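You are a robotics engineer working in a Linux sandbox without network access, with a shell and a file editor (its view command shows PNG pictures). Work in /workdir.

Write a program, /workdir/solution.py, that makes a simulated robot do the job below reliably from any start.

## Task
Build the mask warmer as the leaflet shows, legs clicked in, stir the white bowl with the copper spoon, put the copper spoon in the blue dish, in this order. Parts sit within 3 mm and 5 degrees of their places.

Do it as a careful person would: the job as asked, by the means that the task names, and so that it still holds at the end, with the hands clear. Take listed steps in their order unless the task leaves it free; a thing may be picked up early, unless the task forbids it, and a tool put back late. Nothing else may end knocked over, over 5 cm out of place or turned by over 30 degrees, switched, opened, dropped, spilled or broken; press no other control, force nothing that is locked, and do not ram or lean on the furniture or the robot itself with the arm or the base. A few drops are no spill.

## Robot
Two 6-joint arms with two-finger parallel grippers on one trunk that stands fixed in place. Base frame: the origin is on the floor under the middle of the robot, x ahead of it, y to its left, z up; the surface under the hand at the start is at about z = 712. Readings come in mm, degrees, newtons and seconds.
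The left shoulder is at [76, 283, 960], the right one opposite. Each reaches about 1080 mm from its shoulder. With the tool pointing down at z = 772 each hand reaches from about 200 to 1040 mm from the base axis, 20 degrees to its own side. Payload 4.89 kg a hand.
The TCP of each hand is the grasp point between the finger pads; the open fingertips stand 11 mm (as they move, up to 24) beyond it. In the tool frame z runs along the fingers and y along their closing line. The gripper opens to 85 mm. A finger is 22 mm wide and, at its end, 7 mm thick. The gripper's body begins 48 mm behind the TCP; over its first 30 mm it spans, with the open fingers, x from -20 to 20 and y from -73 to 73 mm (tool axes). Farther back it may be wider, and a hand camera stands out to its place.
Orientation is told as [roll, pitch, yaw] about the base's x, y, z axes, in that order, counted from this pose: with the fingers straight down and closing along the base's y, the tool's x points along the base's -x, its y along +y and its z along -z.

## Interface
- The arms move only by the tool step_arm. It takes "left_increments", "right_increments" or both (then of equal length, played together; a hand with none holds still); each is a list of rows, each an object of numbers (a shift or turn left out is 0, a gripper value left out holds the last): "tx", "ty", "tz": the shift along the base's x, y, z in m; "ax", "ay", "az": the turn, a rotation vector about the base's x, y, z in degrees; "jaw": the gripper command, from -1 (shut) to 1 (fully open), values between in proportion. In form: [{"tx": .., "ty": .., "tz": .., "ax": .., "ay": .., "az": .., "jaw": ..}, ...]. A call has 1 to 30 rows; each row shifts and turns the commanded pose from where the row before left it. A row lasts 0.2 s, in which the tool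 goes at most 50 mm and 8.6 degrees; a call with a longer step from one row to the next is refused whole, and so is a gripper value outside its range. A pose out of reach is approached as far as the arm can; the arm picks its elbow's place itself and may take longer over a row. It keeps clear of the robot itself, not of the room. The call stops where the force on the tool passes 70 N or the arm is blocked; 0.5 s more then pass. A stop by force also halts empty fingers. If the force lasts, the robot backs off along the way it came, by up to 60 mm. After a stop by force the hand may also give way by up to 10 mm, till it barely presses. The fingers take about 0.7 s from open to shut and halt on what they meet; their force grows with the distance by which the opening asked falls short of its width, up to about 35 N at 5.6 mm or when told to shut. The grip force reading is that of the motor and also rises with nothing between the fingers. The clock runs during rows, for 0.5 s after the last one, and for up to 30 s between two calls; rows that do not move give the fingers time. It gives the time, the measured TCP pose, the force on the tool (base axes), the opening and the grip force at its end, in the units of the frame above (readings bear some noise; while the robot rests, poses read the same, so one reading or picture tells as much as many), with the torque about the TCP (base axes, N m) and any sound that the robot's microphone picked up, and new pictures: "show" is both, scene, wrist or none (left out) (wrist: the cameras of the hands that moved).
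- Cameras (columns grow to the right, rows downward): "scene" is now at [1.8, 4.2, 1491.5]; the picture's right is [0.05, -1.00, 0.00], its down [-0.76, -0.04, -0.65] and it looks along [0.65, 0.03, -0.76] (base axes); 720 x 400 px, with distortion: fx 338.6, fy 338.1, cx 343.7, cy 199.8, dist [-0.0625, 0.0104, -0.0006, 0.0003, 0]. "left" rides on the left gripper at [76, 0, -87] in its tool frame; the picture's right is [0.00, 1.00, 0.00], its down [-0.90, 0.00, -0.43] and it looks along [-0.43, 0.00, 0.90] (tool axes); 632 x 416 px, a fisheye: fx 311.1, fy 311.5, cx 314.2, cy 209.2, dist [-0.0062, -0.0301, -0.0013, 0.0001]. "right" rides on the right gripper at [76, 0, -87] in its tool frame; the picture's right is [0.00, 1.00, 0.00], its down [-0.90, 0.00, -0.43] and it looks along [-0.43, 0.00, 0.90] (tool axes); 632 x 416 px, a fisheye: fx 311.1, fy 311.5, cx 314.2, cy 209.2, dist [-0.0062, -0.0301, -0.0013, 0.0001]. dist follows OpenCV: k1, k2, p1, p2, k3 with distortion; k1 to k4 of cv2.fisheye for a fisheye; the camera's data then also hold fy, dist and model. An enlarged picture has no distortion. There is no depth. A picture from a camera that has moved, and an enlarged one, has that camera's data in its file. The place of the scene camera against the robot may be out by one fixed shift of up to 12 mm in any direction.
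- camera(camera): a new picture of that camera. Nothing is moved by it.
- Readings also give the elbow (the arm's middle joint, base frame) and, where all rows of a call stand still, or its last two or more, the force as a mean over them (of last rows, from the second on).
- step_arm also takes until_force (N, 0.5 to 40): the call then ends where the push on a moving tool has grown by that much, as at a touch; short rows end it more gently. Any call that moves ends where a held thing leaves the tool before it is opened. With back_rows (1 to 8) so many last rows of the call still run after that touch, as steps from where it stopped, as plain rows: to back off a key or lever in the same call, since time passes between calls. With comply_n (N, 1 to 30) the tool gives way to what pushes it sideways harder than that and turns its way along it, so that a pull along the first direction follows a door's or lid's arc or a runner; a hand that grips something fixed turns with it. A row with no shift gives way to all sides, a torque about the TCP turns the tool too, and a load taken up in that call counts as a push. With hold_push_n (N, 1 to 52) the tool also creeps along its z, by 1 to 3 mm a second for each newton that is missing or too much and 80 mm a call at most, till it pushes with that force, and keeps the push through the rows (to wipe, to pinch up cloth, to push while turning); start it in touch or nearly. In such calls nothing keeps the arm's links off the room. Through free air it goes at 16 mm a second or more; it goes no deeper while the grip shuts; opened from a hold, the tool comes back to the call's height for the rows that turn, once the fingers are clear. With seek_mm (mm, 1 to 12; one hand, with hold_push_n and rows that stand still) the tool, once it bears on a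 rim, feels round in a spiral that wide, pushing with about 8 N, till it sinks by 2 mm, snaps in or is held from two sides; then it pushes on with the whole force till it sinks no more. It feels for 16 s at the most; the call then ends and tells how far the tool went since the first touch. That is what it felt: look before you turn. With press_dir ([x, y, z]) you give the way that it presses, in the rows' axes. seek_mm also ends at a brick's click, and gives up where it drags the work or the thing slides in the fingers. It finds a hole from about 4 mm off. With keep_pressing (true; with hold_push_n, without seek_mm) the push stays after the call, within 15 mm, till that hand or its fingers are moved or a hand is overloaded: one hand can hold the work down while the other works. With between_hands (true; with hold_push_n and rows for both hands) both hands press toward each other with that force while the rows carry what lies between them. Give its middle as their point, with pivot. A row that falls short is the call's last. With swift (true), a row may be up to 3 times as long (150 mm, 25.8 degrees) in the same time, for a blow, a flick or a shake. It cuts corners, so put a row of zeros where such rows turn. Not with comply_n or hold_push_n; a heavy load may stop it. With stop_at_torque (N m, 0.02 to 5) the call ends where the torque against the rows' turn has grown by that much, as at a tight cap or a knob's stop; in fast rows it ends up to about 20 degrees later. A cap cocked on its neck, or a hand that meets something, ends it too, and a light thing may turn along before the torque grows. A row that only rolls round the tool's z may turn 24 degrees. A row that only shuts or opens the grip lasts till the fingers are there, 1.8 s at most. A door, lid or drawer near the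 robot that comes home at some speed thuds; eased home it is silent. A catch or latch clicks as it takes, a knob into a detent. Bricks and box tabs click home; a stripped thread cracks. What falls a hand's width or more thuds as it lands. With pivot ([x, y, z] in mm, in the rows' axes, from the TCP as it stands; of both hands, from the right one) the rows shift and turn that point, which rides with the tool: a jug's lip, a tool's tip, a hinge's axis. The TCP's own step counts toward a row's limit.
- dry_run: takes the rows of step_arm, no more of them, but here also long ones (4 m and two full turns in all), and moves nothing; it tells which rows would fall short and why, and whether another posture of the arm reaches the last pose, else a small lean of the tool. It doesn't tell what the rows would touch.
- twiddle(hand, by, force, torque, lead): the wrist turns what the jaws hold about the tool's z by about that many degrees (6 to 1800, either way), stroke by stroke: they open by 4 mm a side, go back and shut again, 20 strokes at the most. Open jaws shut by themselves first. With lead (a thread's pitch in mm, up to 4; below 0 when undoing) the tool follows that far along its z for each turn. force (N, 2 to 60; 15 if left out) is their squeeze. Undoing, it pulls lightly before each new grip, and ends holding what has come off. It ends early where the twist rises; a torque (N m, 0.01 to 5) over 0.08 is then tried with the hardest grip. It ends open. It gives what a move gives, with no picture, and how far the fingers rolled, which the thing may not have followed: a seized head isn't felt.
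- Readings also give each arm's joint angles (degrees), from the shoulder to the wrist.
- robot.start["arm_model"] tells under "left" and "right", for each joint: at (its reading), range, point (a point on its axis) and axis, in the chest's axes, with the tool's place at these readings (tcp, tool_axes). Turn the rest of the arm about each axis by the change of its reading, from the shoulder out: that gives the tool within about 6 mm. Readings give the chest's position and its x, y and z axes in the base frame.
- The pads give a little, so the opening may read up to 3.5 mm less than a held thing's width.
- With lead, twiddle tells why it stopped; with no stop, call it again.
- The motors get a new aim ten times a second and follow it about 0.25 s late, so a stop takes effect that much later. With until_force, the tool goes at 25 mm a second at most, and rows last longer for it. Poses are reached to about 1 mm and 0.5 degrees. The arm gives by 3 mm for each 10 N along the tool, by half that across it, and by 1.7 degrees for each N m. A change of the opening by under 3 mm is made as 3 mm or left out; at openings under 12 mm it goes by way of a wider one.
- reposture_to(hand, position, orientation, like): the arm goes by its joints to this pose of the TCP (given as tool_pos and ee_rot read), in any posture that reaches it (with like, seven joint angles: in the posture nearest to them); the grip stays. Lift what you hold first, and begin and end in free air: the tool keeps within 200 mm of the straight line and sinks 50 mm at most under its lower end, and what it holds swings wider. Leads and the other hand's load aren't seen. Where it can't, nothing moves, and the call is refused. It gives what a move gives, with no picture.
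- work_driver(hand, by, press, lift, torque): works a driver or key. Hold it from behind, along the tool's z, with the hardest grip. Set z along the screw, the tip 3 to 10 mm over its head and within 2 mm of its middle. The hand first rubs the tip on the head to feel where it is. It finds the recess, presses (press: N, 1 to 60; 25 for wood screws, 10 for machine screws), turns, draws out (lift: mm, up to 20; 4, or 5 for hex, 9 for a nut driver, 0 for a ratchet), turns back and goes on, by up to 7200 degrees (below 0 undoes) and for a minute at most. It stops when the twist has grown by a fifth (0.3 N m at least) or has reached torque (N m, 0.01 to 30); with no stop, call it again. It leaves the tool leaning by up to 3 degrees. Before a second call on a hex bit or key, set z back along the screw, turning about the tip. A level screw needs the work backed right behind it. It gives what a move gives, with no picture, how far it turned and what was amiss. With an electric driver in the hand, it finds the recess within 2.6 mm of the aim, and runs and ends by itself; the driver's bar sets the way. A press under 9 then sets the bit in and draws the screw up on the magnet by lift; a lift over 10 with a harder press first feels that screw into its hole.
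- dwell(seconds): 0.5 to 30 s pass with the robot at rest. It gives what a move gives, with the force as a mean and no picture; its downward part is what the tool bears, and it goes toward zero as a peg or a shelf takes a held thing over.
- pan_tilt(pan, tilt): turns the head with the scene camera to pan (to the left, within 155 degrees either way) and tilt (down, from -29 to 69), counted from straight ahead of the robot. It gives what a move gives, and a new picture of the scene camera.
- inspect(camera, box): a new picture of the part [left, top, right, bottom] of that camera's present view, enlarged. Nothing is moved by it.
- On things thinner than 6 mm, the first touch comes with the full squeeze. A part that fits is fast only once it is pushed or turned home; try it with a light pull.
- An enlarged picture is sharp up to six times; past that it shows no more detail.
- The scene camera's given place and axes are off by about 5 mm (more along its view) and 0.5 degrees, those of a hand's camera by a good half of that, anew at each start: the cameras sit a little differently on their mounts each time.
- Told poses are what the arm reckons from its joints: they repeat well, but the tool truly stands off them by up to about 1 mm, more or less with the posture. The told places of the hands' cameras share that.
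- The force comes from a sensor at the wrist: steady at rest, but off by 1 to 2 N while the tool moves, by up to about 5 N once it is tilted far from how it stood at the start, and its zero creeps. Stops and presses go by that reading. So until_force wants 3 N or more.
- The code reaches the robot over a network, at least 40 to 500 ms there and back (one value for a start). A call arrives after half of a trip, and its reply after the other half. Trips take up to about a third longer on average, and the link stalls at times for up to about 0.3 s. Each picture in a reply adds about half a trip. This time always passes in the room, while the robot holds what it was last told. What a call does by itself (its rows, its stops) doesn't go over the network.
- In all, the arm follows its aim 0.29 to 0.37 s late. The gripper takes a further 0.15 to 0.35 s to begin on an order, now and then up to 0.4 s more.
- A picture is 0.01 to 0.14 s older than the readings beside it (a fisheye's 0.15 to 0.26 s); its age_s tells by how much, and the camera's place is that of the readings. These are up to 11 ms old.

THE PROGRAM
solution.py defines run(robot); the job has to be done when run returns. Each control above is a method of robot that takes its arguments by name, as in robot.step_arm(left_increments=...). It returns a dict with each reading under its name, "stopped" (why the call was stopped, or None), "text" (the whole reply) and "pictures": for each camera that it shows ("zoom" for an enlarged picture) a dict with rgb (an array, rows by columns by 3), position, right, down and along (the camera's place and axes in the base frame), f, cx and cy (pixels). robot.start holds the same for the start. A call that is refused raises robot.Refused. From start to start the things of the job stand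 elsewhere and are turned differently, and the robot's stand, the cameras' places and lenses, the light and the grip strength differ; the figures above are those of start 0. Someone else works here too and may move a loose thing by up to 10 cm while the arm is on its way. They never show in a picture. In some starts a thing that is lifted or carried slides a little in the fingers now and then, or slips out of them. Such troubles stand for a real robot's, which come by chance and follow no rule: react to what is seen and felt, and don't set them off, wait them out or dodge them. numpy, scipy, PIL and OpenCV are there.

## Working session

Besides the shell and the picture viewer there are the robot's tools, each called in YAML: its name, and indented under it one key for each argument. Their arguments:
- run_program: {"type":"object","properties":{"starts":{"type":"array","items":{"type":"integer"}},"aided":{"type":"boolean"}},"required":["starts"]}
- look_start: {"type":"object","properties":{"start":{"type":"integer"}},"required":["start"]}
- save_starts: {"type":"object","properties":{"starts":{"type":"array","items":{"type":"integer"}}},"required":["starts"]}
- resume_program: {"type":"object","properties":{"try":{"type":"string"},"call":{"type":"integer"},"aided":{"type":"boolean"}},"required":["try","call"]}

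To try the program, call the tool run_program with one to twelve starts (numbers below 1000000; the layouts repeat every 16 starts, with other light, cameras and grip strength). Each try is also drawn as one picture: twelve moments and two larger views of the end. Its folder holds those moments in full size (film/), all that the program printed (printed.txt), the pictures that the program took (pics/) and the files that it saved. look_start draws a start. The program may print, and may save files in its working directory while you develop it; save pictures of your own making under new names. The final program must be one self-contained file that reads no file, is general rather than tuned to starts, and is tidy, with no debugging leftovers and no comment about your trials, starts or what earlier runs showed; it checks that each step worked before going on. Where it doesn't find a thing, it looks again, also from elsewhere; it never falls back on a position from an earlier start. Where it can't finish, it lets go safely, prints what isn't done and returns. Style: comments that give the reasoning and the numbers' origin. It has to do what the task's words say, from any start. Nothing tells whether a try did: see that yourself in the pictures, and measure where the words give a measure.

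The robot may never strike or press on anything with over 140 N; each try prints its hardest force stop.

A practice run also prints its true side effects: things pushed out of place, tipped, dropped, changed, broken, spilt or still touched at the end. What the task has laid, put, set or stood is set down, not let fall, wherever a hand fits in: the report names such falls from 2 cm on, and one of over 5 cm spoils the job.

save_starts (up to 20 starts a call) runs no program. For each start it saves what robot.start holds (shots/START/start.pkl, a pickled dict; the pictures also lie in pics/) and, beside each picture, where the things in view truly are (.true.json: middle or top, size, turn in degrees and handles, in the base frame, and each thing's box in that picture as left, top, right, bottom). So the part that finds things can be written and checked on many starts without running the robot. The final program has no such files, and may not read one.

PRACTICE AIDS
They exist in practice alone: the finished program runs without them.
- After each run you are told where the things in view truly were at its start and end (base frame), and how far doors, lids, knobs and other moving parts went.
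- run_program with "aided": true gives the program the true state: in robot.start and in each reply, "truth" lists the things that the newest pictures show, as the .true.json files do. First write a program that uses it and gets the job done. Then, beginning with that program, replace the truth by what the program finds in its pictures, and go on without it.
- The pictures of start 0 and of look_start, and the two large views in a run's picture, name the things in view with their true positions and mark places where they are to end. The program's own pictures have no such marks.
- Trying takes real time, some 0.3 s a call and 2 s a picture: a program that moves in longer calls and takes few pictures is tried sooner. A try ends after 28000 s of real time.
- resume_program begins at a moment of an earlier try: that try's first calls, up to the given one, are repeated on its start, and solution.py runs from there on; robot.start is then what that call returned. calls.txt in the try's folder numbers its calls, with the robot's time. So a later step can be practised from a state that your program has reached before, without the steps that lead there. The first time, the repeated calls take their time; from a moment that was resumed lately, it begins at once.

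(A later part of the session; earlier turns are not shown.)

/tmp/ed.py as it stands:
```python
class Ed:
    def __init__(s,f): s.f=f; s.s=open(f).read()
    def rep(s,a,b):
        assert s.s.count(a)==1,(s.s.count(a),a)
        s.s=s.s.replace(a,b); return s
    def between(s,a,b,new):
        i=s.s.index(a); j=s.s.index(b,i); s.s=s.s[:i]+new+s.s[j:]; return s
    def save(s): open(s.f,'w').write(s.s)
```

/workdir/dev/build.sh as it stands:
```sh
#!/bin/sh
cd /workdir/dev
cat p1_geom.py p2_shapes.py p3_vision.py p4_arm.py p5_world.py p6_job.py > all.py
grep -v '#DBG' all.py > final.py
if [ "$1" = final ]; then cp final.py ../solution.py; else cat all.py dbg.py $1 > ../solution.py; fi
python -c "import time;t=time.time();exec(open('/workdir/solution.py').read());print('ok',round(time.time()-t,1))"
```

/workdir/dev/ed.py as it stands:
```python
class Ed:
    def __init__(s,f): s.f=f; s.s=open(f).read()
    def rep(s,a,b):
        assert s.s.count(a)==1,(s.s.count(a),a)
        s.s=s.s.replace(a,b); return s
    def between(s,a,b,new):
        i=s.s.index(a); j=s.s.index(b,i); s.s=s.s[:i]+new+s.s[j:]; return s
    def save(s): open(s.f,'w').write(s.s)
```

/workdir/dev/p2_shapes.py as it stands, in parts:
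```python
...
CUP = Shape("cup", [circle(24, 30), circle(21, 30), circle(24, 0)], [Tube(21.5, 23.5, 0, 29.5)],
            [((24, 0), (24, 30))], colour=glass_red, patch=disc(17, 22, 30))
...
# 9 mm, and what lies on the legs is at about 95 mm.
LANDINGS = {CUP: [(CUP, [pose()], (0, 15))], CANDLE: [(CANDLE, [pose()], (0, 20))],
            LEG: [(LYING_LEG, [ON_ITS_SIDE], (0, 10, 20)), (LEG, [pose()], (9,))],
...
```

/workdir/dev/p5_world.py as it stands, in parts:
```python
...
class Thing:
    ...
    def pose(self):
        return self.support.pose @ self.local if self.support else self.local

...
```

```bash
cd /workdir/dev; python - <<'E'
from ed import Ed
Ed('p2_shapes.py').rep("LANDINGS = {CUP: [(CUP, [pose()], (0, 15))]","LANDINGS = {CUP: [(CUP, [pose()], (0, 10, 20))]").save()
E
./build.sh
```

```text
ok 0.5
```

run_program:
  starts: [70,78,79,80,81,82,83,84,85,86,87,88]

```text
start 70: the program ran to its end; ended at 678 s after 269 calls; force stops 0; side effects: none; picture: runs/053_start70/film.png
truly, at the start (base frame, mm): red candle cup middle [394.0, -53.0, 727.0], turned -57.0 degrees; beeswax candle middle [433.0, 25.0, 732.0], turned 4.0 degrees; warming plate middle [803.0, 92.0, 721.0], turned -146.0 degrees; white bowl middle [547.0, -179.0, 744.0], turned 115.0 degrees; brass leg middle [767.0, 299.0, 765.0], turned -31.0 degrees; brass leg middle [741.0, 256.0, 765.0], turned -31.0 degrees; brass leg middle [715.0, 213.0, 765.0], turned -31.0 degrees; brass leg middle [690.0, 170.0, 765.0], turned -31.0 degrees; copper spoon middle [578.0, 76.0, 720.0], turned 41.0 degrees; blue dish top [367.0, -253.0, 715.0], turned -43.0 degrees; leg block middle [728.0, 234.0, 722.0], turned -121.0 degrees; leaflet middle [783.0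, -269.0, 845.0], turned -129.0 degrees; warmer base middle [662.0, -40.0, 722.0], turned -135.0 degrees; blue dish middle [367.0, -253.0, 719.0], turned -43.0 degrees
truly, at the end (base frame, mm): red candle cup middle [661.0, -39.0, 734.0], turned -42.0 degrees; beeswax candle middle [661.0, -39.0, 743.0], turned 4.0 degrees; warming plate middle [661.0, -40.0, 807.0], turned -135.0 degrees; white bowl middle [661.0, -42.0, 835.0], turned 132.0 degrees; brass leg middle [588.0, -39.0, 766.0], turned -58.0 degrees; brass leg middle [662.0, 34.0, 766.0], turned -42.0 degrees; brass leg middle [662.0, -113.0, 766.0], turned -56.0 degrees; brass leg middle [735.0, -39.0, 766.0], turned -45.0 degrees; copper spoon middle [360.0, -248.0, 724.0], turned 136.0 degrees; blue dish top [367.0, -253.0, 715.0], turned -43.0 degrees; second window handle middle [696.0, -688.0, 1077.0], turned to 0.0 degrees (shut 0.0, open 90.0); pink gift box left front ear middle [301.0, -571.0, 713.0], turned to -0.0 degrees (shut 90.0, open 0.0); pink gift box left side middle [232.0, -640.0, 713.0], turned to 0.0 degrees (shut 90.0, open 0.0)
truly, parts that move: second window handle turns from 0 (shut) to 90 (open) degrees: 0 at the start, 0 to 0 on the way, 0 at the end; pink gift box left front ear turns from 90 (shut) to 0 (open) degrees: -0 at the start, -0 to -0 on the way, -0 at the end; pink gift box left side turns from 90 (shut) to 0 (open) degrees: 0 at the start, 0 to 0 on the way, 0 at the end; pink gift box inner wall turns from 90 (shut) to 0 (open) degrees: 0 at the start, 0 to 0 on the way, 0 at the end; pink gift box wall top turns from 90 (shut) to 0 (open) degrees: -0 at the start, -0 to -0 on the way, -0 at the end
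cpu 75 [] | The job is done.

start 78: the program ran to its end; ended at 820 s after 305 calls; force stops 0; side effects: none; picture: runs/053_start78/film.png
truly, at the start (base frame, mm): red candle cup middle [606.0, 62.0, 727.0], turned 113.0 degrees; beeswax candle middle [457.0, -58.0, 732.0], turned 109.0 degrees; warming plate middle [994.0, 86.0, 721.0], turned 139.0 degrees; white bowl middle [657.0, -145.0, 744.0], turned -30.0 degrees; brass leg middle [894.0, 324.0, 765.0], turned -22.0 degrees; brass leg middle [875.0, 278.0, 765.0], turned -22.0 degrees; brass leg middle [857.0, 231.0, 765.0], turned -22.0 degrees; brass leg middle [838.0, 185.0, 765.0], turned -22.0 degrees; copper spoon middle [704.0, 61.0, 720.0], turned 46.0 degrees; blue dish top [553.0, -244.0, 715.0], turned -41.0 degrees; blue dish middle [553.0, -244.0, 719.0], turned -41.0 degrees; honey tin middle [418.0, -312.0, 722.0], turned -135.0 degrees; wrapped shea bar middle [482.0, -368.0, 722.0], turned -127.0 degrees; leg block middle [866.0, 254.0, 722.0], turned -112.0 degrees; flat oil bottle middle [547.0, -424.0, 721.0], turned -55.0 degrees
truly, at the end (base frame, mm): red candle cup middle [803.0, -40.0, 734.0], turned 98.0 degrees; beeswax candle middle [803.0, -40.0, 743.0], turned 124.0 degrees; warming plate middle [802.0, -40.0, 807.0], turned 135.0 degrees; white bowl middle [803.0, -41.0, 835.0], turned -15.0 degrees; brass leg middle [729.0, -40.0, 766.0], turned -58.0 degrees; brass leg middle [803.0, 34.0, 766.0], turned -30.0 degrees; brass leg middle [803.0, -113.0, 766.0], turned -45.0 degrees; brass leg middle [877.0, -40.0, 766.0], turned -31.0 degrees; copper spoon middle [555.0, -245.0, 724.0], turned -40.0 degrees; blue dish top [553.0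, -244.0, 715.0], turned -41.0 degrees; pink gift box left side middle [374.0, -640.0, 713.0], turned to 0.0 degrees (shut 90.0, open 0.0); pink gift box middle [295.0, -562.0, 713.0], turned 135.0 degrees; pink gift box left back ear middle [306.0, -707.0, 713.0], turned to 0.0 degrees (shut 90.0, open 0.0); pink gift box back wall middle [228.0, -629.0, 713.0], turned to -0.0 degrees (shut 90.0, open 0.0)
truly, parts that move: pink gift box left side turns from 90 (shut) to 0 (open) degrees: 0 at the start, 0 to 0 on the way, 0 at the end; pink gift box left back ear turns from 90 (shut) to 0 (open) degrees: 0 at the start, 0 to 0 on the way, 0 at the end; pink gift box back wall turns from 90 (shut) to 0 (open) degrees: -0 at the start, -0 to -0 on the way, -0 at the end; pink gift box right front ear turns from 90 (shut) to 0 (open) degrees: -0 at the start, -0 to -0 on the way, -0 at the end; pink gift box inner wall turns from 90 (shut) to 0 (open) degrees: 0 at the start, 0 to 0 on the way, 0 at the end; pink gift box wall top turns from 90 (shut) to 0 (open) degrees: -0 at the start, -0 to -0 on the way, -0 at the end
cpu 107 [] | The job is done.

start 79: the program ran to its end; ended at 724 s after 287 calls; force stops 0; side effects: none; picture: runs/053_start79/film.png
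truly, at the start (base frame, mm): red candle cup middle [489.0, 11.0, 727.0], turned -105.0 degrees; beeswax candle middle [463.0, -78.0, 732.0], turned 138.0 degrees; warming plate middle [902.0, 134.0, 721.0], turned -153.0 degrees; white bowl middle [596.0, -160.0, 744.0], turned -44.0 degrees; brass leg middle [839.0, 287.0, 765.0], turned -38.0 degrees; brass leg middle [808.0, 248.0, 765.0], turned -38.0 degrees; brass leg middle [778.0, 208.0, 765.0], turned -38.0 degrees; brass leg middle [747.0, 169.0, 765.0], turned -38.0 degrees; copper spoon middle [597.0, 102.0, 720.0], turned -132.0 degrees; blue dish top [421.0, -207.0, 715.0], turned -54.0 degrees; blue dish middle [421.0, -207.0, 719.0], turned -54.0 degrees; leg block middle [793.0, 228.0, 722.0], turned -128.0 degrees; warmer base middle [697.0, -4.0, 722.0], turned -135.0 degrees; wrapped shea bar middle [375.0, -333.0, 722.0], turned -127.0 degrees
truly, at the end (base frame, mm): red candle cup middle [694.0, -6.0, 734.0], turned -109.0 degrees; beeswax candle middle [694.0, -7.0, 743.0], turned 148.0 degrees; warming plate middle [694.0, -7.0, 807.0], turned -138.0 degrees; white bowl middle [692.0, -8.0, 835.0], turned -33.0 degrees; brass leg middle [621.0, -2.0, 766.0], turned -81.0 degrees; brass leg middle [698.0, 68.0, 766.0], turned -45.0 degrees; brass leg middle [690.0, -79.0, 766.0], turned -62.0 degrees; brass leg middle [767.0, -10.0, 766.0], turned -46.0 degrees; copper spoon middle [423.0, -208.0, 724.0], turned 125.0 degrees; blue dish top [421.0, -207.0, 715.0], turned -54.0 degrees; second window handle middle [732.0, -652.0, 1077.0], turned to 0.0 degrees (shut 0.0, open 90.0); pink gift box left side middle [268.0, -605.0, 713.0], turned to 0.0 degrees (shut 90.0, open 0.0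); pink gift box left front ear middle [336.0, -536.0, 713.0], turned to -0.0 degrees (shut 90.0, open 0.0)
truly, parts that move: second window handle turns from 0 (shut) to 90 (open) degrees: 0 at the start, 0 to 0 on the way, 0 at the end; pink gift box left side turns from 90 (shut) to 0 (open) degrees: 0 at the start, 0 to 0 on the way, 0 at the end; pink gift box left front ear turns from 90 (shut) to 0 (open) degrees: -0 at the start, -0 to -0 on the way, -0 at the end; pink gift box inner wall turns from 90 (shut) to 0 (open) degrees: 0 at the start, 0 to 0 on the way, 0 at the end; pink gift box wall top turns from 90 (shut) to 0 (open) degrees: -0 at the start, -0 to -0 on the way, -0 at the end
cpu 83 ['[310s c130] the leg is not in the fingers as it was taken'] | The job is done.

start 80: the program ran to its end; ended at 759 s after 269 calls; force stops 0; side effects: none; picture: runs/053_start80/film.png
truly, at the start (base frame, mm): red candle cup middle [580.0, -33.0, 727.0], turned 127.0 degrees; beeswax candle middle [462.0, -5.0, 732.0], turned 83.0 degrees; warming plate middle [963.0, 151.0, 721.0], turned 45.0 degrees; white bowl middle [645.0, -150.0, 744.0], turned -42.0 degrees; brass leg middle [901.0, 318.0, 765.0], turned -69.0 degrees; brass leg middle [854.0, 300.0, 765.0], turned -69.0 degrees; brass leg middle [808.0, 282.0, 765.0], turned -69.0 degrees; brass leg middle [761.0, 264.0, 765.0], turned -69.0 degrees; copper spoon middle [648.0, 102.0, 720.0], turned 61.0 degrees; blue dish top [537.0, -240.0, 715.0], turned -39.0 degrees; blue dish middle [537.0, -240.0, 719.0], turned -39.0 degrees; leg block middle [831.0, 291.0, 722.0], turned -159.0 degrees; flat oil bottle middle [512.0, -389.0, 721.0], turned -55.0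 degrees; warmer base middle [768.0, -4.0, 722.0], turned -135.0 degrees; wrapped shea bar middle [446.0, -333.0, 722.0], turned -127.0 degrees; leaflet middle [995.0, -173.0, 845.0], turned -120.0 degrees
truly, at the end (base frame, mm): red candle cup middle [768.0, -4.0, 734.0], turned 142.0 degrees; beeswax candle middle [768.0, -3.0, 743.0], turned 99.0 degrees; warming plate middle [768.0, -4.0, 807.0], turned -46.0 degrees; white bowl middle [769.0, -4.0, 835.0], turned -26.0 degrees; brass leg middle [694.0, -4.0, 766.0], turned -105.0 degrees; brass leg middle [768.0, 70.0, 766.0], turned -91.0 degrees; brass leg middle [768.0, -77.0, 766.0], turned -105.0 degrees; brass leg middle [841.0, -4.0, 766.0], turned -74.0 degrees; copper spoon middle [535.0, -245.0, 724.0], turned -39.0 degrees; blue dish top [537.0, -240.0, 715.0], turned -39.0 degrees; pink gift box left side middle [339.0, -604.0, 713.0], turned to 0.0 degrees (shut 90.0, open 0.0); pink gift box left back ear middle [271.0, -672.0, 713.0], turned to 0.0 degrees (shut 90.0, open 0.0)
truly, parts that move: pink gift box left side turns from 90 (shut) to 0 (open) degrees: 0 at the start, 0 to 0 on the way, 0 at the end; pink gift box left back ear turns from 90 (shut) to 0 (open) degrees: 0 at the start, 0 to 0 on the way, 0 at the end; pink gift box inner wall turns from 90 (shut) to 0 (open) degrees: 0 at the start, 0 to 0 on the way, 0 at the end; pink gift box wall top turns from 90 (shut) to 0 (open) degrees: -0 at the start, -0 to -0 on the way, -0 at the end
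cpu 69 [] | The job is done.

start 81: the program ran to its end; ended at 667 s after 267 calls; force stops 0; side effects: none; picture: runs/053_start81/film.png
truly, at the start (base frame, mm): red candle cup middle [525.0, 36.0, 727.0], turned 102.0 degrees; beeswax candle middle [658.0, 188.0, 732.0], turned -63.0 degrees; warming plate middle [999.0, 140.0, 721.0], turned 133.0 degrees; white bowl middle [614.0, -35.0, 744.0], turned -48.0 degrees; brass leg middle [920.0, 400.0, 765.0], turned -47.0 degrees; brass leg middle [883.0, 366.0, 765.0], turned -47.0 degrees; brass leg middle [847.0, 332.0, 765.0], turned -47.0 degrees; brass leg middle [810.0, 298.0, 765.0], turned -47.0 degrees; copper spoon middle [737.0, 166.0, 720.0], turned 45.0 degrees; blue dish top [555.0, -187.0, 715.0], turned -41.0 degrees; blue dish middle [555.0, -187.0, 719.0], turned -41.0 degrees; honey tin middle [418.0, -241.0, 722.0], turned -135.0 degrees; wrapped shea bar middle [482.0, -298.0, 722.0], turned -127.0 degrees; flat oil bottle middle [548.0, -354.0, 721.0], turned -55.0 degrees; warmer base middle [803.0, 31.0, 722.0], turned -135.0 degrees; pink gift box inner wall middle [402.0, -385.0, 713.0], turned to 0.0 degrees (shut 90.0, open 0.0)
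truly, at the end (base frame, mm): red candle cup middle [802.0, 32.0, 734.0], turned 117.0 degrees; beeswax candle middle [802.0, 32.0, 743.0], turned -63.0 degrees; warming plate middle [801.0, 32.0, 807.0], turned 135.0 degrees; white bowl middle [802.0, 32.0, 835.0], turned -49.0 degrees; brass leg middle [729.0, 32.0, 766.0], turned -74.0 degrees; brass leg middle [802.0, 105.0, 766.0], turned -60.0 degrees; brass leg middle [802.0, -42.0, 766.0], turned -76.0 degrees; brass leg middle [876.0, 32.0, 766.0], turned -61.0 degrees; copper spoon middle [559.0, -191.0, 724.0], turned -41.0 degrees; blue dish top [555.0, -187.0, 715.0], turned -41.0 degrees; pink gift box left back ear middle [306.0, -636.0, 713.0], turned to 0.0 degrees (shut 90.0, open 0.0); pink gift box left side middle [374.0, -569.0, 713.0], turned to 0.0 degrees (shut 90.0, open 0.0)
truly, parts that move: pink gift box inner wall turns from 90 (shut) to 0 (open) degrees: 0 at the start, 0 to 0 on the way, 0 at the end; pink gift box left back ear turns from 90 (shut) to 0 (open) degrees: 0 at the start, 0 to 0 on the way, 0 at the end; pink gift box left side turns from 90 (shut) to 0 (open) degrees: 0 at the start, 0 to 0 on the way, 0 at the end; pink gift box right front ear turns from 90 (shut) to 0 (open) degrees: -0 at the start, -0 to -0 on the way, -0 at the end; pink gift box wall top turns from 90 (shut) to 0 (open) degrees: -0 at the start, -0 to -0 on the way, -0 at the end
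cpu 73 [] | The job is done.

start 82: the program ran to its end; ended at 962 s after 350 calls; force stops 0; side effects: none; picture: runs/053_start82/film.png
truly, at the start (base frame, mm): red candle cup middle [446.0, -98.0, 727.0], turned 139.0 degrees; beeswax candle middle [385.0, -167.0, 732.0], turned -36.0 degrees; warming plate middle [898.0, 80.0, 721.0], turned 164.0 degrees; white bowl middle [536.0, -250.0, 744.0], turned -60.0 degrees; brass leg middle [775.0, 164.0, 765.0], turned -61.0 degrees; brass leg middle [731.0, 141.0, 765.0], turned -61.0 degrees; brass leg middle [687.0, 117.0, 765.0], turned -61.0 degrees; brass leg middle [643.0, 93.0, 765.0], turned -61.0 degrees; copper spoon middle [533.0, 0.0, 720.0], turned 87.0 degrees; blue dish top [372.0, -305.0, 715.0], turned -40.0 degrees; leg block middle [709.0, 129.0, 722.0], turned -151.0 degrees; leaflet middle [767.0, -386.0, 845.0], turned -142.0 degrees; blue dish middle [372.0, -305.0, 719.0], turned -40.0 degrees; warmer base middle [662.0, -110.0, 722.0], turned -135.0 degrees
truly, at the end (base frame, mm): red candle cup middle [662.0, -109.0, 734.0], turned 153.0 degrees; beeswax candle middle [662.0, -109.0, 743.0], turned -20.0 degrees; warming plate middle [663.0, -109.0, 807.0], turned 136.0 degrees; white bowl middle [663.0, -110.0, 835.0], turned -45.0 degrees; brass leg middle [589.0, -110.0, 766.0], turned -75.0 degrees; brass leg middle [662.0, -36.0, 766.0], turned -77.0 degrees; brass leg middle [663.0, -183.0, 766.0], turned -77.0 degrees; brass leg middle [736.0, -109.0, 766.0], turned -77.0 degrees; copper spoon middle [373.0, -307.0, 724.0], turned -40.0 degrees; blue dish top [372.0, -305.0, 715.0], turned -40.0 degrees; second window handle middle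 [697.0, -758.0, 1077.0], turned to 0.0 degrees (shut 0.0, open 90.0); pink gift box left front ear middle [301.0, -641.0, 713.0], turned to -0.0 degrees (shut 90.0, open 0.0)
truly, parts that move: second window handle turns from 0 (shut) to 90 (open) degrees: 0 at the start, 0 to 0 on the way, 0 at the end; pink gift box left front ear turns from 90 (shut) to 0 (open) degrees: -0 at the start, -0 to -0 on the way, -0 at the end; pink gift box inner wall turns from 90 (shut) to 0 (open) degrees: 0 at the start, 0 to 0 on the way, 0 at the end; pink gift box right front ear turns from 90 (shut) to 0 (open) degrees: -0 at the start, -0 to -0 on the way, -0 at the end; pink gift box wall top turns from 90 (shut) to 0 (open) degrees: -0 at the start, -0 to -0 on the way, -0 at the end
cpu 178 ['[655s c264] the spoon is not between the fingers', '[738s c287] the spoon is not between the fingers'] | The job is done.

start 83: the program ran to its end; ended at 884 s after 327 calls; force stops 0; side effects: none; picture: runs/053_start83/film.png
truly, at the start (base frame, mm): red candle cup middle [593.0, -43.0, 727.0], turned 33.0 degrees; beeswax candle middle [599.0, 66.0, 732.0], turned -105.0 degrees; warming plate middle [967.0, 117.0, 721.0], turned 62.0 degrees; white bowl middle [664.0, -142.0, 744.0], turned 40.0 degrees; brass leg middle [892.0, 292.0, 765.0], turned -46.0 degrees; brass leg middle [856.0, 257.0, 765.0], turned -46.0 degrees; brass leg middle [820.0, 223.0, 765.0], turned -46.0 degrees; brass leg middle [784.0, 188.0, 765.0], turned -46.0 degrees; copper spoon middle [715.0, 69.0, 720.0], turned 37.0 degrees; blue dish top [539.0, -254.0, 715.0], turned -34.0 degrees; blue dish middle [539.0, -254.0, 719.0], turned -34.0 degrees; wrapped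 shea bar middle [482.0, -368.0, 722.0], turned -127.0 degrees; honey tin middle [418.0, -312.0, 722.0], turned -135.0 degrees; leg block middle [838.0, 240.0, 722.0], turned -136.0 degrees; warmer base middle [803.0, -40.0, 722.0], turned -135.0 degrees; flat oil bottle middle [547.0, -424.0, 721.0], turned -55.0 degrees
truly, at the end (base frame, mm): red candle cup middle [803.0, -40.0, 734.0], turned 48.0 degrees; beeswax candle middle [803.0, -40.0, 743.0], turned -120.0 degrees; warming plate middle [804.0, -40.0, 807.0], turned 44.0 degrees; white bowl middle [804.0, -40.0, 835.0], turned 37.0 degrees; brass leg middle [730.0, -40.0, 766.0], turned -78.0 degrees; brass leg middle [803.0, 34.0, 766.0], turned -64.0 degrees; brass leg middle [803.0, -113.0, 766.0], turned -77.0 degrees; brass leg middle [877.0, -40.0, 766.0], turned -62.0 degrees; copper spoon middle [536.0, -254.0, 724.0], turned -34.0 degrees; blue dish top [539.0, -254.0, 715.0], turned -34.0 degrees; pink gift box left side middle [374.0, -640.0, 713.0], turned to 0.0 degrees (shut 90.0, open 0.0); pink gift box middle [295.0, -562.0, 713.0], turned 135.0 degrees; pink gift box left back ear middle [306.0, -707.0, 713.0], turned to 0.0 degrees (shut 90.0, open 0.0); pink gift box back wall middle [228.0, -629.0, 713.0], turned to -0.0 degrees (shut 90.0, open 0.0)
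truly, parts that move: pink gift box left side turns from 90 (shut) to 0 (open) degrees: 0 at the start, 0 to 0 on the way, 0 at the end; pink gift box left back ear turns from 90 (shut) to 0 (open) degrees: 0 at the start, 0 to 0 on the way, 0 at the end; pink gift box back wall turns from 90 (shut) to 0 (open) degrees: -0 at the start, -0 to -0 on the way, -0 at the end; pink gift box inner wall turns from 90 (shut) to 0 (open) degrees: 0 at the start, 0 to 0 on the way, 0 at the end; pink gift box right front ear turns from 90 (shut) to 0 (open) degrees: -0 at the start, -0 to -0 on the way, -0 at the end; pink gift box wall top turns from 90 (shut) to 0 (open) degrees: -0 at the start, -0 to -0 on the way, -0 at the end
cpu 111 ['[447s c181] stopped in row 8 (left hand): the held thing left the tool; the', '[730s c278] the spoon has slipped out or turned over', '[736s c282] the spoon has slipped out or turned over'] | The job is done.

start 84: the program ran to its end; ended at 772 s after 305 calls; force stops 0; side effects: none; picture: runs/053_start84/film.png
truly, at the start (base frame, mm): red candle cup middle [501.0, -40.0, 727.0], turned -76.0 degrees; beeswax candle middle [463.0, 25.0, 732.0], turned 66.0 degrees; warming plate middle [920.0, 146.0, 721.0], turned -4.0 degrees; white bowl middle [621.0, -111.0, 744.0], turned 25.0 degrees; brass leg middle [885.0, 370.0, 765.0], turned -57.0 degrees; brass leg middle [843.0, 343.0, 765.0], turned -57.0 degrees; brass leg middle [801.0, 316.0, 765.0], turned -57.0 degrees; brass leg middle [759.0, 289.0, 765.0], turned -57.0 degrees; copper spoon middle [611.0, 160.0, 720.0], turned -120.0 degrees; blue dish top [490.0, -185.0, 715.0], turned -42.0 degrees; blue dish middle [490.0, -185.0, 719.0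], turned -42.0 degrees; leg block middle [822.0, 329.0, 722.0], turned -147.0 degrees; leaflet middle [924.0, -222.0, 845.0], turned -130.0 degrees; flat oil bottle middle [477.0, -354.0, 721.0], turned -55.0 degrees; wrapped shea bar middle [411.0, -298.0, 722.0], turned -127.0 degrees; warmer base middle [733.0, 31.0, 722.0], turned -135.0 degrees
truly, at the end (base frame, mm): red candle cup middle [732.0, 31.0, 734.0], turned -61.0 degrees; beeswax candle middle [731.0, 31.0, 743.0], turned 82.0 degrees; warming plate middle [732.0, 32.0, 807.0], turned -45.0 degrees; white bowl middle [732.0, 33.0, 835.0], turned 41.0 degrees; brass leg middle [659.0, 31.0, 766.0], turned -74.0 degrees; brass leg middle [733.0, 105.0, 766.0], turned -74.0 degrees; brass leg middle [732.0, -42.0, 766.0], turned -83.0 degrees; brass leg middle [806.0, 31.0, 766.0], turned -74.0 degrees; copper spoon middle [487.0, -184.0, 724.0], turned 141.0 degrees; blue dish top [490.0, -185.0, 715.0], turned -42.0 degrees; pink gift box left side middle [303.0, -569.0, 713.0], turned to 0.0 degrees (shut 90.0, open 0.0); second window handle middle [767.0, -617.0, 1077.0], turned to 0.0 degrees (shut 0.0, open 90.0); pink gift box left back ear middle [235.0, -636.0, 713.0], turned to 0.0 degrees (shut 90.0, open 0.0)
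truly, parts that move: pink gift box left side turns from 90 (shut) to 0 (open) degrees: 0 at the start, 0 to 0 on the way, 0 at the end; second window handle turns from 0 (shut) to 90 (open) degrees: 0 at the start, 0 to 0 on the way, 0 at the end; pink gift box left back ear turns from 90 (shut) to 0 (open) degrees: 0 at the start, 0 to 0 on the way, 0 at the end; pink gift box inner wall turns from 90 (shut) to 0 (open) degrees: 0 at the start, 0 to 0 on the way, 0 at the end; pink gift box wall top turns from 90 (shut) to 0 (open) degrees: -0 at the start, -0 to -0 on the way, -0 at the end
cpu 121 ['[643s c264] the spoon does not sit in its place'] | The job is done.

start 85: the program ran to its end; ended at 824 s after 303 calls; force stops 0; side effects: none; picture: runs/053_start85/film.png
truly, at the start (base frame, mm): red candle cup middle [396.0, -48.0, 727.0], turned 104.0 degrees; beeswax candle middle [502.0, 161.0, 732.0], turned 141.0 degrees; warming plate middle [808.0, 85.0, 721.0], turned -137.0 degrees; white bowl middle [537.0, -183.0, 744.0], turned 62.0 degrees; brass leg middle [781.0, 356.0, 765.0], turned -25.0 degrees; brass leg middle [760.0, 311.0, 765.0], turned -25.0 degrees; brass leg middle [739.0, 265.0, 765.0], turned -25.0 degrees; brass leg middle [718.0, 220.0, 765.0], turned -25.0 degrees; copper spoon middle [557.0, 87.0, 720.0], turned 44.0 degrees; blue dish top [386.0, -249.0, 715.0], turned -41.0 degrees; blue dish middle [386.0, -249.0, 719.0], turned -41.0 degrees; flat oil bottle middle [371.0, -389.0, 721.0], turned -55.0 degrees; wrapped shea bar middle [305.0, -333.0, 722.0], turned -127.0 degrees; warmer base middle [626.0, -4.0, 722.0], turned -135.0 degrees; honey tin middle [241.0, -276.0, 722.0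], turned -135.0 degrees; leaflet middle [857.0, -153.0, 845.0], turned -136.0 degrees
truly, at the end (base frame, mm): red candle cup middle [626.0, -4.0, 734.0], turned 119.0 degrees; beeswax candle middle [626.0, -5.0, 743.0], turned 126.0 degrees; warming plate middle [626.0, -5.0, 807.0], turned -135.0 degrees; white bowl middle [627.0, -4.0, 835.0], turned 76.0 degrees; brass leg middle [553.0, -4.0, 766.0], turned -57.0 degrees; brass leg middle [626.0, 69.0, 766.0], turned -42.0 degrees; brass leg middle [626.0, -78.0, 766.0], turned -60.0 degrees; brass leg middle [700.0, -4.0, 766.0], turned -46.0 degrees; copper spoon middle [387.0, -250.0, 724.0], turned 139.0 degrees; blue dish top [386.0, -249.0, 715.0], turned -41.0 degrees; second window handle middle [661.0, -652.0, 1077.0], turned to 0.0 degrees (shut 0.0, open 90.0); second window sash middle [522.0, -898.0, 1390.0], turned to 0.0 degrees (shut 0.0, open 80.0); pink gift box left front ear middle [266.0, -536.0, 713.0], turned to -0.0 degrees (shut 90.0, open 0.0)
truly, parts that move: second window handle turns from 0 (shut) to 90 (open) degrees: 0 at the start, 0 to 0 on the way, 0 at the end; second window sash turns from 0 (shut) to 80 (open) degrees: 0 at the start, 0 to 0 on the way, 0 at the end; pink gift box left front ear turns from 90 (shut) to 0 (open) degrees: -0 at the start, -0 to -0 on the way, -0 at the end; pink gift box inner wall turns from 90 (shut) to 0 (open) degrees: 0 at the start, 0 to 0 on the way, 0 at the end; pink gift box wall top turns from 90 (shut) to 0 (open) degrees: -0 at the start, -0 to -0 on the way, -0 at the end
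cpu 108 [] | The job is done.

start 86: the program ran to its end; ended at 691 s after 266 calls; force stops 0; side effects: none; picture: runs/053_start86/film.png
truly, at the start (base frame, mm): red candle cup middle [394.0, -53.0, 727.0], turned -57.0 degrees; beeswax candle middle [433.0, 25.0, 732.0], turned 4.0 degrees; warming plate middle [803.0, 92.0, 721.0], turned -146.0 degrees; white bowl middle [547.0, -179.0, 744.0], turned 115.0 degrees; brass leg middle [767.0, 299.0, 765.0], turned -31.0 degrees; brass leg middle [741.0, 256.0, 765.0], turned -31.0 degrees; brass leg middle [715.0, 213.0, 765.0], turned -31.0 degrees; brass leg middle [690.0, 170.0, 765.0], turned -31.0 degrees; copper spoon middle [578.0, 76.0, 720.0], turned 41.0 degrees; blue dish top [367.0, -253.0, 715.0], turned -43.0 degrees; leg block middle [728.0, 234.0, 722.0], turned -121.0 degrees; leaflet middle [783.0, -269.0, 845.0], turned -129.0 degrees; blue dish middle [367.0, -253.0, 719.0], turned -43.0 degrees; warmer base middle [662.0, -40.0, 722.0], turned -135.0 degrees; wrapped shea bar middle [340.0, -368.0, 722.0], turned -127.0 degrees
truly, at the end (base frame, mm): red candle cup middle [661.0, -40.0, 734.0], turned -42.0 degrees; beeswax candle middle [661.0, -40.0, 743.0], turned 3.0 degrees; warming plate middle [661.0, -40.0, 807.0], turned -135.0 degrees; white bowl middle [661.0, -42.0, 835.0], turned 128.0 degrees; brass leg middle [588.0, -40.0, 766.0], turned -56.0 degrees; brass leg middle [662.0, 34.0, 766.0], turned -42.0 degrees; brass leg middle [662.0, -113.0, 766.0], turned -57.0 degrees; brass leg middle [735.0, -40.0, 766.0], turned -45.0 degrees; copper spoon middle [365.0, -253.0, 724.0], turned 136.0 degrees; blue dish top [367.0, -253.0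, 715.0], turned -43.0 degrees; second window handle middle [696.0, -688.0, 1077.0], turned to 0.0 degrees (shut 0.0, open 90.0); pink gift box left front ear middle [301.0, -571.0, 713.0], turned to -0.0 degrees (shut 90.0, open 0.0); pink gift box left side middle [232.0, -640.0, 713.0], turned to 0.0 degrees (shut 90.0, open 0.0)
truly, parts that move: second window handle turns from 0 (shut) to 90 (open) degrees: 0 at the start, 0 to 0 on the way, 0 at the end; pink gift box left front ear turns from 90 (shut) to 0 (open) degrees: -0 at the start, -0 to -0 on the way, -0 at the end; pink gift box left side turns from 90 (shut) to 0 (open) degrees: 0 at the start, 0 to 0 on the way, 0 at the end; pink gift box inner wall turns from 90 (shut) to 0 (open) degrees: 0 at the start, 0 to 0 on the way, 0 at the end; pink gift box wall top turns from 90 (shut) to 0 (open) degrees: -0 at the start, -0 to -0 on the way, -0 at the end
cpu 76 [] | The job is done.

start 87: the program ran to its end; ended at 725 s after 303 calls; force stops 0; side effects: none; picture: runs/053_start87/film.png
truly, at the start (base frame, mm): red candle cup middle [435.0, -36.0, 727.0], turned -125.0 degrees; beeswax candle middle [483.0, 76.0, 732.0], turned 111.0 degrees; warming plate middle [874.0, 86.0, 721.0], turned 122.0 degrees; white bowl middle [595.0, -152.0, 744.0], turned -1.0 degrees; brass leg middle [839.0, 327.0, 765.0], turned -35.0 degrees; brass leg middle [811.0, 286.0, 765.0], turned -35.0 degrees; brass leg middle [782.0, 245.0, 765.0], turned -35.0 degrees; brass leg middle [754.0, 204.0, 765.0], turned -35.0 degrees; copper spoon middle [631.0, 128.0, 720.0], turned 58.0 degrees; blue dish top [370.0, -168.0, 715.0], turned -34.0 degrees; leg block middle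 [797.0, 266.0, 722.0], turned -125.0 degrees; leaflet middle [879.0, -202.0, 845.0], turned -136.0 degrees; blue dish middle [370.0, -168.0, 719.0], turned -34.0 degrees; flat oil bottle middle [441.0, -389.0, 721.0], turned -55.0 degrees; wrapped shea bar middle [375.0, -333.0, 722.0], turned -127.0 degrees; warmer base middle [697.0, -4.0, 722.0], turned -135.0 degrees
truly, at the end (base frame, mm): red candle cup middle [697.0, -5.0, 734.0], turned -126.0 degrees; beeswax candle middle [697.0, -5.0, 743.0], turned 110.0 degrees; warming plate middle [697.0, -6.0, 807.0], turned 135.0 degrees; white bowl middle [695.0, -7.0, 835.0], turned 14.0 degrees; brass leg middle [624.0, -5.0, 766.0], turned -76.0 degrees; brass leg middle [697.0, 69.0, 766.0], turned -45.0 degrees; brass leg middle [697.0, -78.0, 766.0], turned -60.0 degrees; brass leg middle [771.0, -4.0, 766.0], turned -45.0 degrees; copper spoon middle [372.0, -166.0, 724.0], turned 146.0 degrees; blue dish top [370.0, -168.0, 715.0], turned -34.0 degrees; second window handle middle [732.0, -652.0, 1077.0], turned to 0.0 degrees (shut 0.0, open 90.0); pink gift box left side middle [268.0, -605.0, 713.0], turned to 0.0 degrees (shut 90.0, open 0.0); pink gift box left front ear middle [336.0, -536.0, 713.0], turned to -0.0 degrees (shut 90.0, open 0.0)
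truly, parts that move: second window handle turns from 0 (shut) to 90 (open) degrees: 0 at the start, 0 to 0 on the way, 0 at the end; pink gift box left side turns from 90 (shut) to 0 (open) degrees: 0 at the start, 0 to 0 on the way, 0 at the end; pink gift box left front ear turns from 90 (shut) to 0 (open) degrees: -0 at the start, -0 to -0 on the way, -0 at the end; pink gift box inner wall turns from 90 (shut) to 0 (open) degrees: 0 at the start, 0 to 0 on the way, 0 at the end; pink gift box wall top turns from 90 (shut) to 0 (open) degrees: -0 at the start, -0 to -0 on the way, -0 at the end; pink gift box right front ear turns from 90 (shut) to 0 (open) degrees: -0 at the start, -0 to -0 on the way, -0 at the end
cpu 117 [] | The job is done.

start 88: the program ran to its end; ended at 740 s after 269 calls; force stops 0; side effects: none; picture: runs/053_start88/film.png
truly, at the start (base frame, mm): red candle cup middle [549.0, -94.0, 727.0], turned 27.0 degrees; beeswax candle middle [464.0, -51.0, 732.0], turned 40.0 degrees; warming plate middle [997.0, 150.0, 721.0], turned 74.0 degrees; white bowl middle [685.0, -172.0, 744.0], turned 158.0 degrees; brass leg middle [921.0, 298.0, 765.0], turned -38.0 degrees; brass leg middle [891.0, 258.0, 765.0], turned -38.0 degrees; brass leg middle [860.0, 219.0, 765.0], turned -38.0 degrees; brass leg middle [829.0, 179.0, 765.0], turned -38.0 degrees; copper spoon middle [626.0, 136.0, 720.0], turned 41.0 degrees; blue dish top [553.0, -272.0, 715.0], turned -52.0 degrees; blue dish middle [553.0, -272.0, 719.0], turned -52.0 degrees; warmer base middle [768.0, -4.0, 722.0], turned -135.0 degrees; leaflet middle [968.0, -198.0, 845.0], turned -134.0 degrees; leg block middle [875.0, 239.0, 722.0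], turned -128.0 degrees; wrapped shea bar middle [446.0, -333.0, 722.0], turned -127.0 degrees; flat oil bottle middle [512.0, -389.0, 721.0], turned -55.0 degrees
truly, at the end (base frame, mm): red candle cup middle [766.0, -4.0, 734.0], turned 41.0 degrees; beeswax candle middle [766.0, -4.0, 743.0], turned 56.0 degrees; warming plate middle [766.0, -4.0, 807.0], turned 46.0 degrees; white bowl middle [764.0, -4.0, 835.0], turned 173.0 degrees; brass leg middle [693.0, -4.0, 766.0], turned -77.0 degrees; brass leg middle [765.0, 70.0, 766.0], turned -43.0 degrees; brass leg middle [768.0, -77.0, 766.0], turned -58.0 degrees; brass leg middle [840.0, -2.0, 766.0], turned -42.0 degrees; copper spoon middle [551.0, -273.0, 724.0], turned -52.0 degrees; blue dish top [553.0, -272.0, 715.0], turned -52.0 degrees; pink gift box left side middle [339.0, -604.0, 713.0], turned to 0.0 degrees (shut 90.0, open 0.0); pink gift box left back ear middle [271.0, -672.0, 713.0], turned to 0.0 degrees (shut 90.0, open 0.0)
truly, parts that move: pink gift box left side turns from 90 (shut) to 0 (open) degrees: 0 at the start, 0 to 0 on the way, 0 at the end; pink gift box left back ear turns from 90 (shut) to 0 (open) degrees: 0 at the start, 0 to 0 on the way, 0 at the end; pink gift box inner wall turns from 90 (shut) to 0 (open) degrees: 0 at the start, 0 to 0 on the way, 0 at the end; pink gift box wall top turns from 90 (shut) to 0 (open) degrees: -0 at the start, -0 to -0 on the way, -0 at the end
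cpu 72 [] | The job is done.
```

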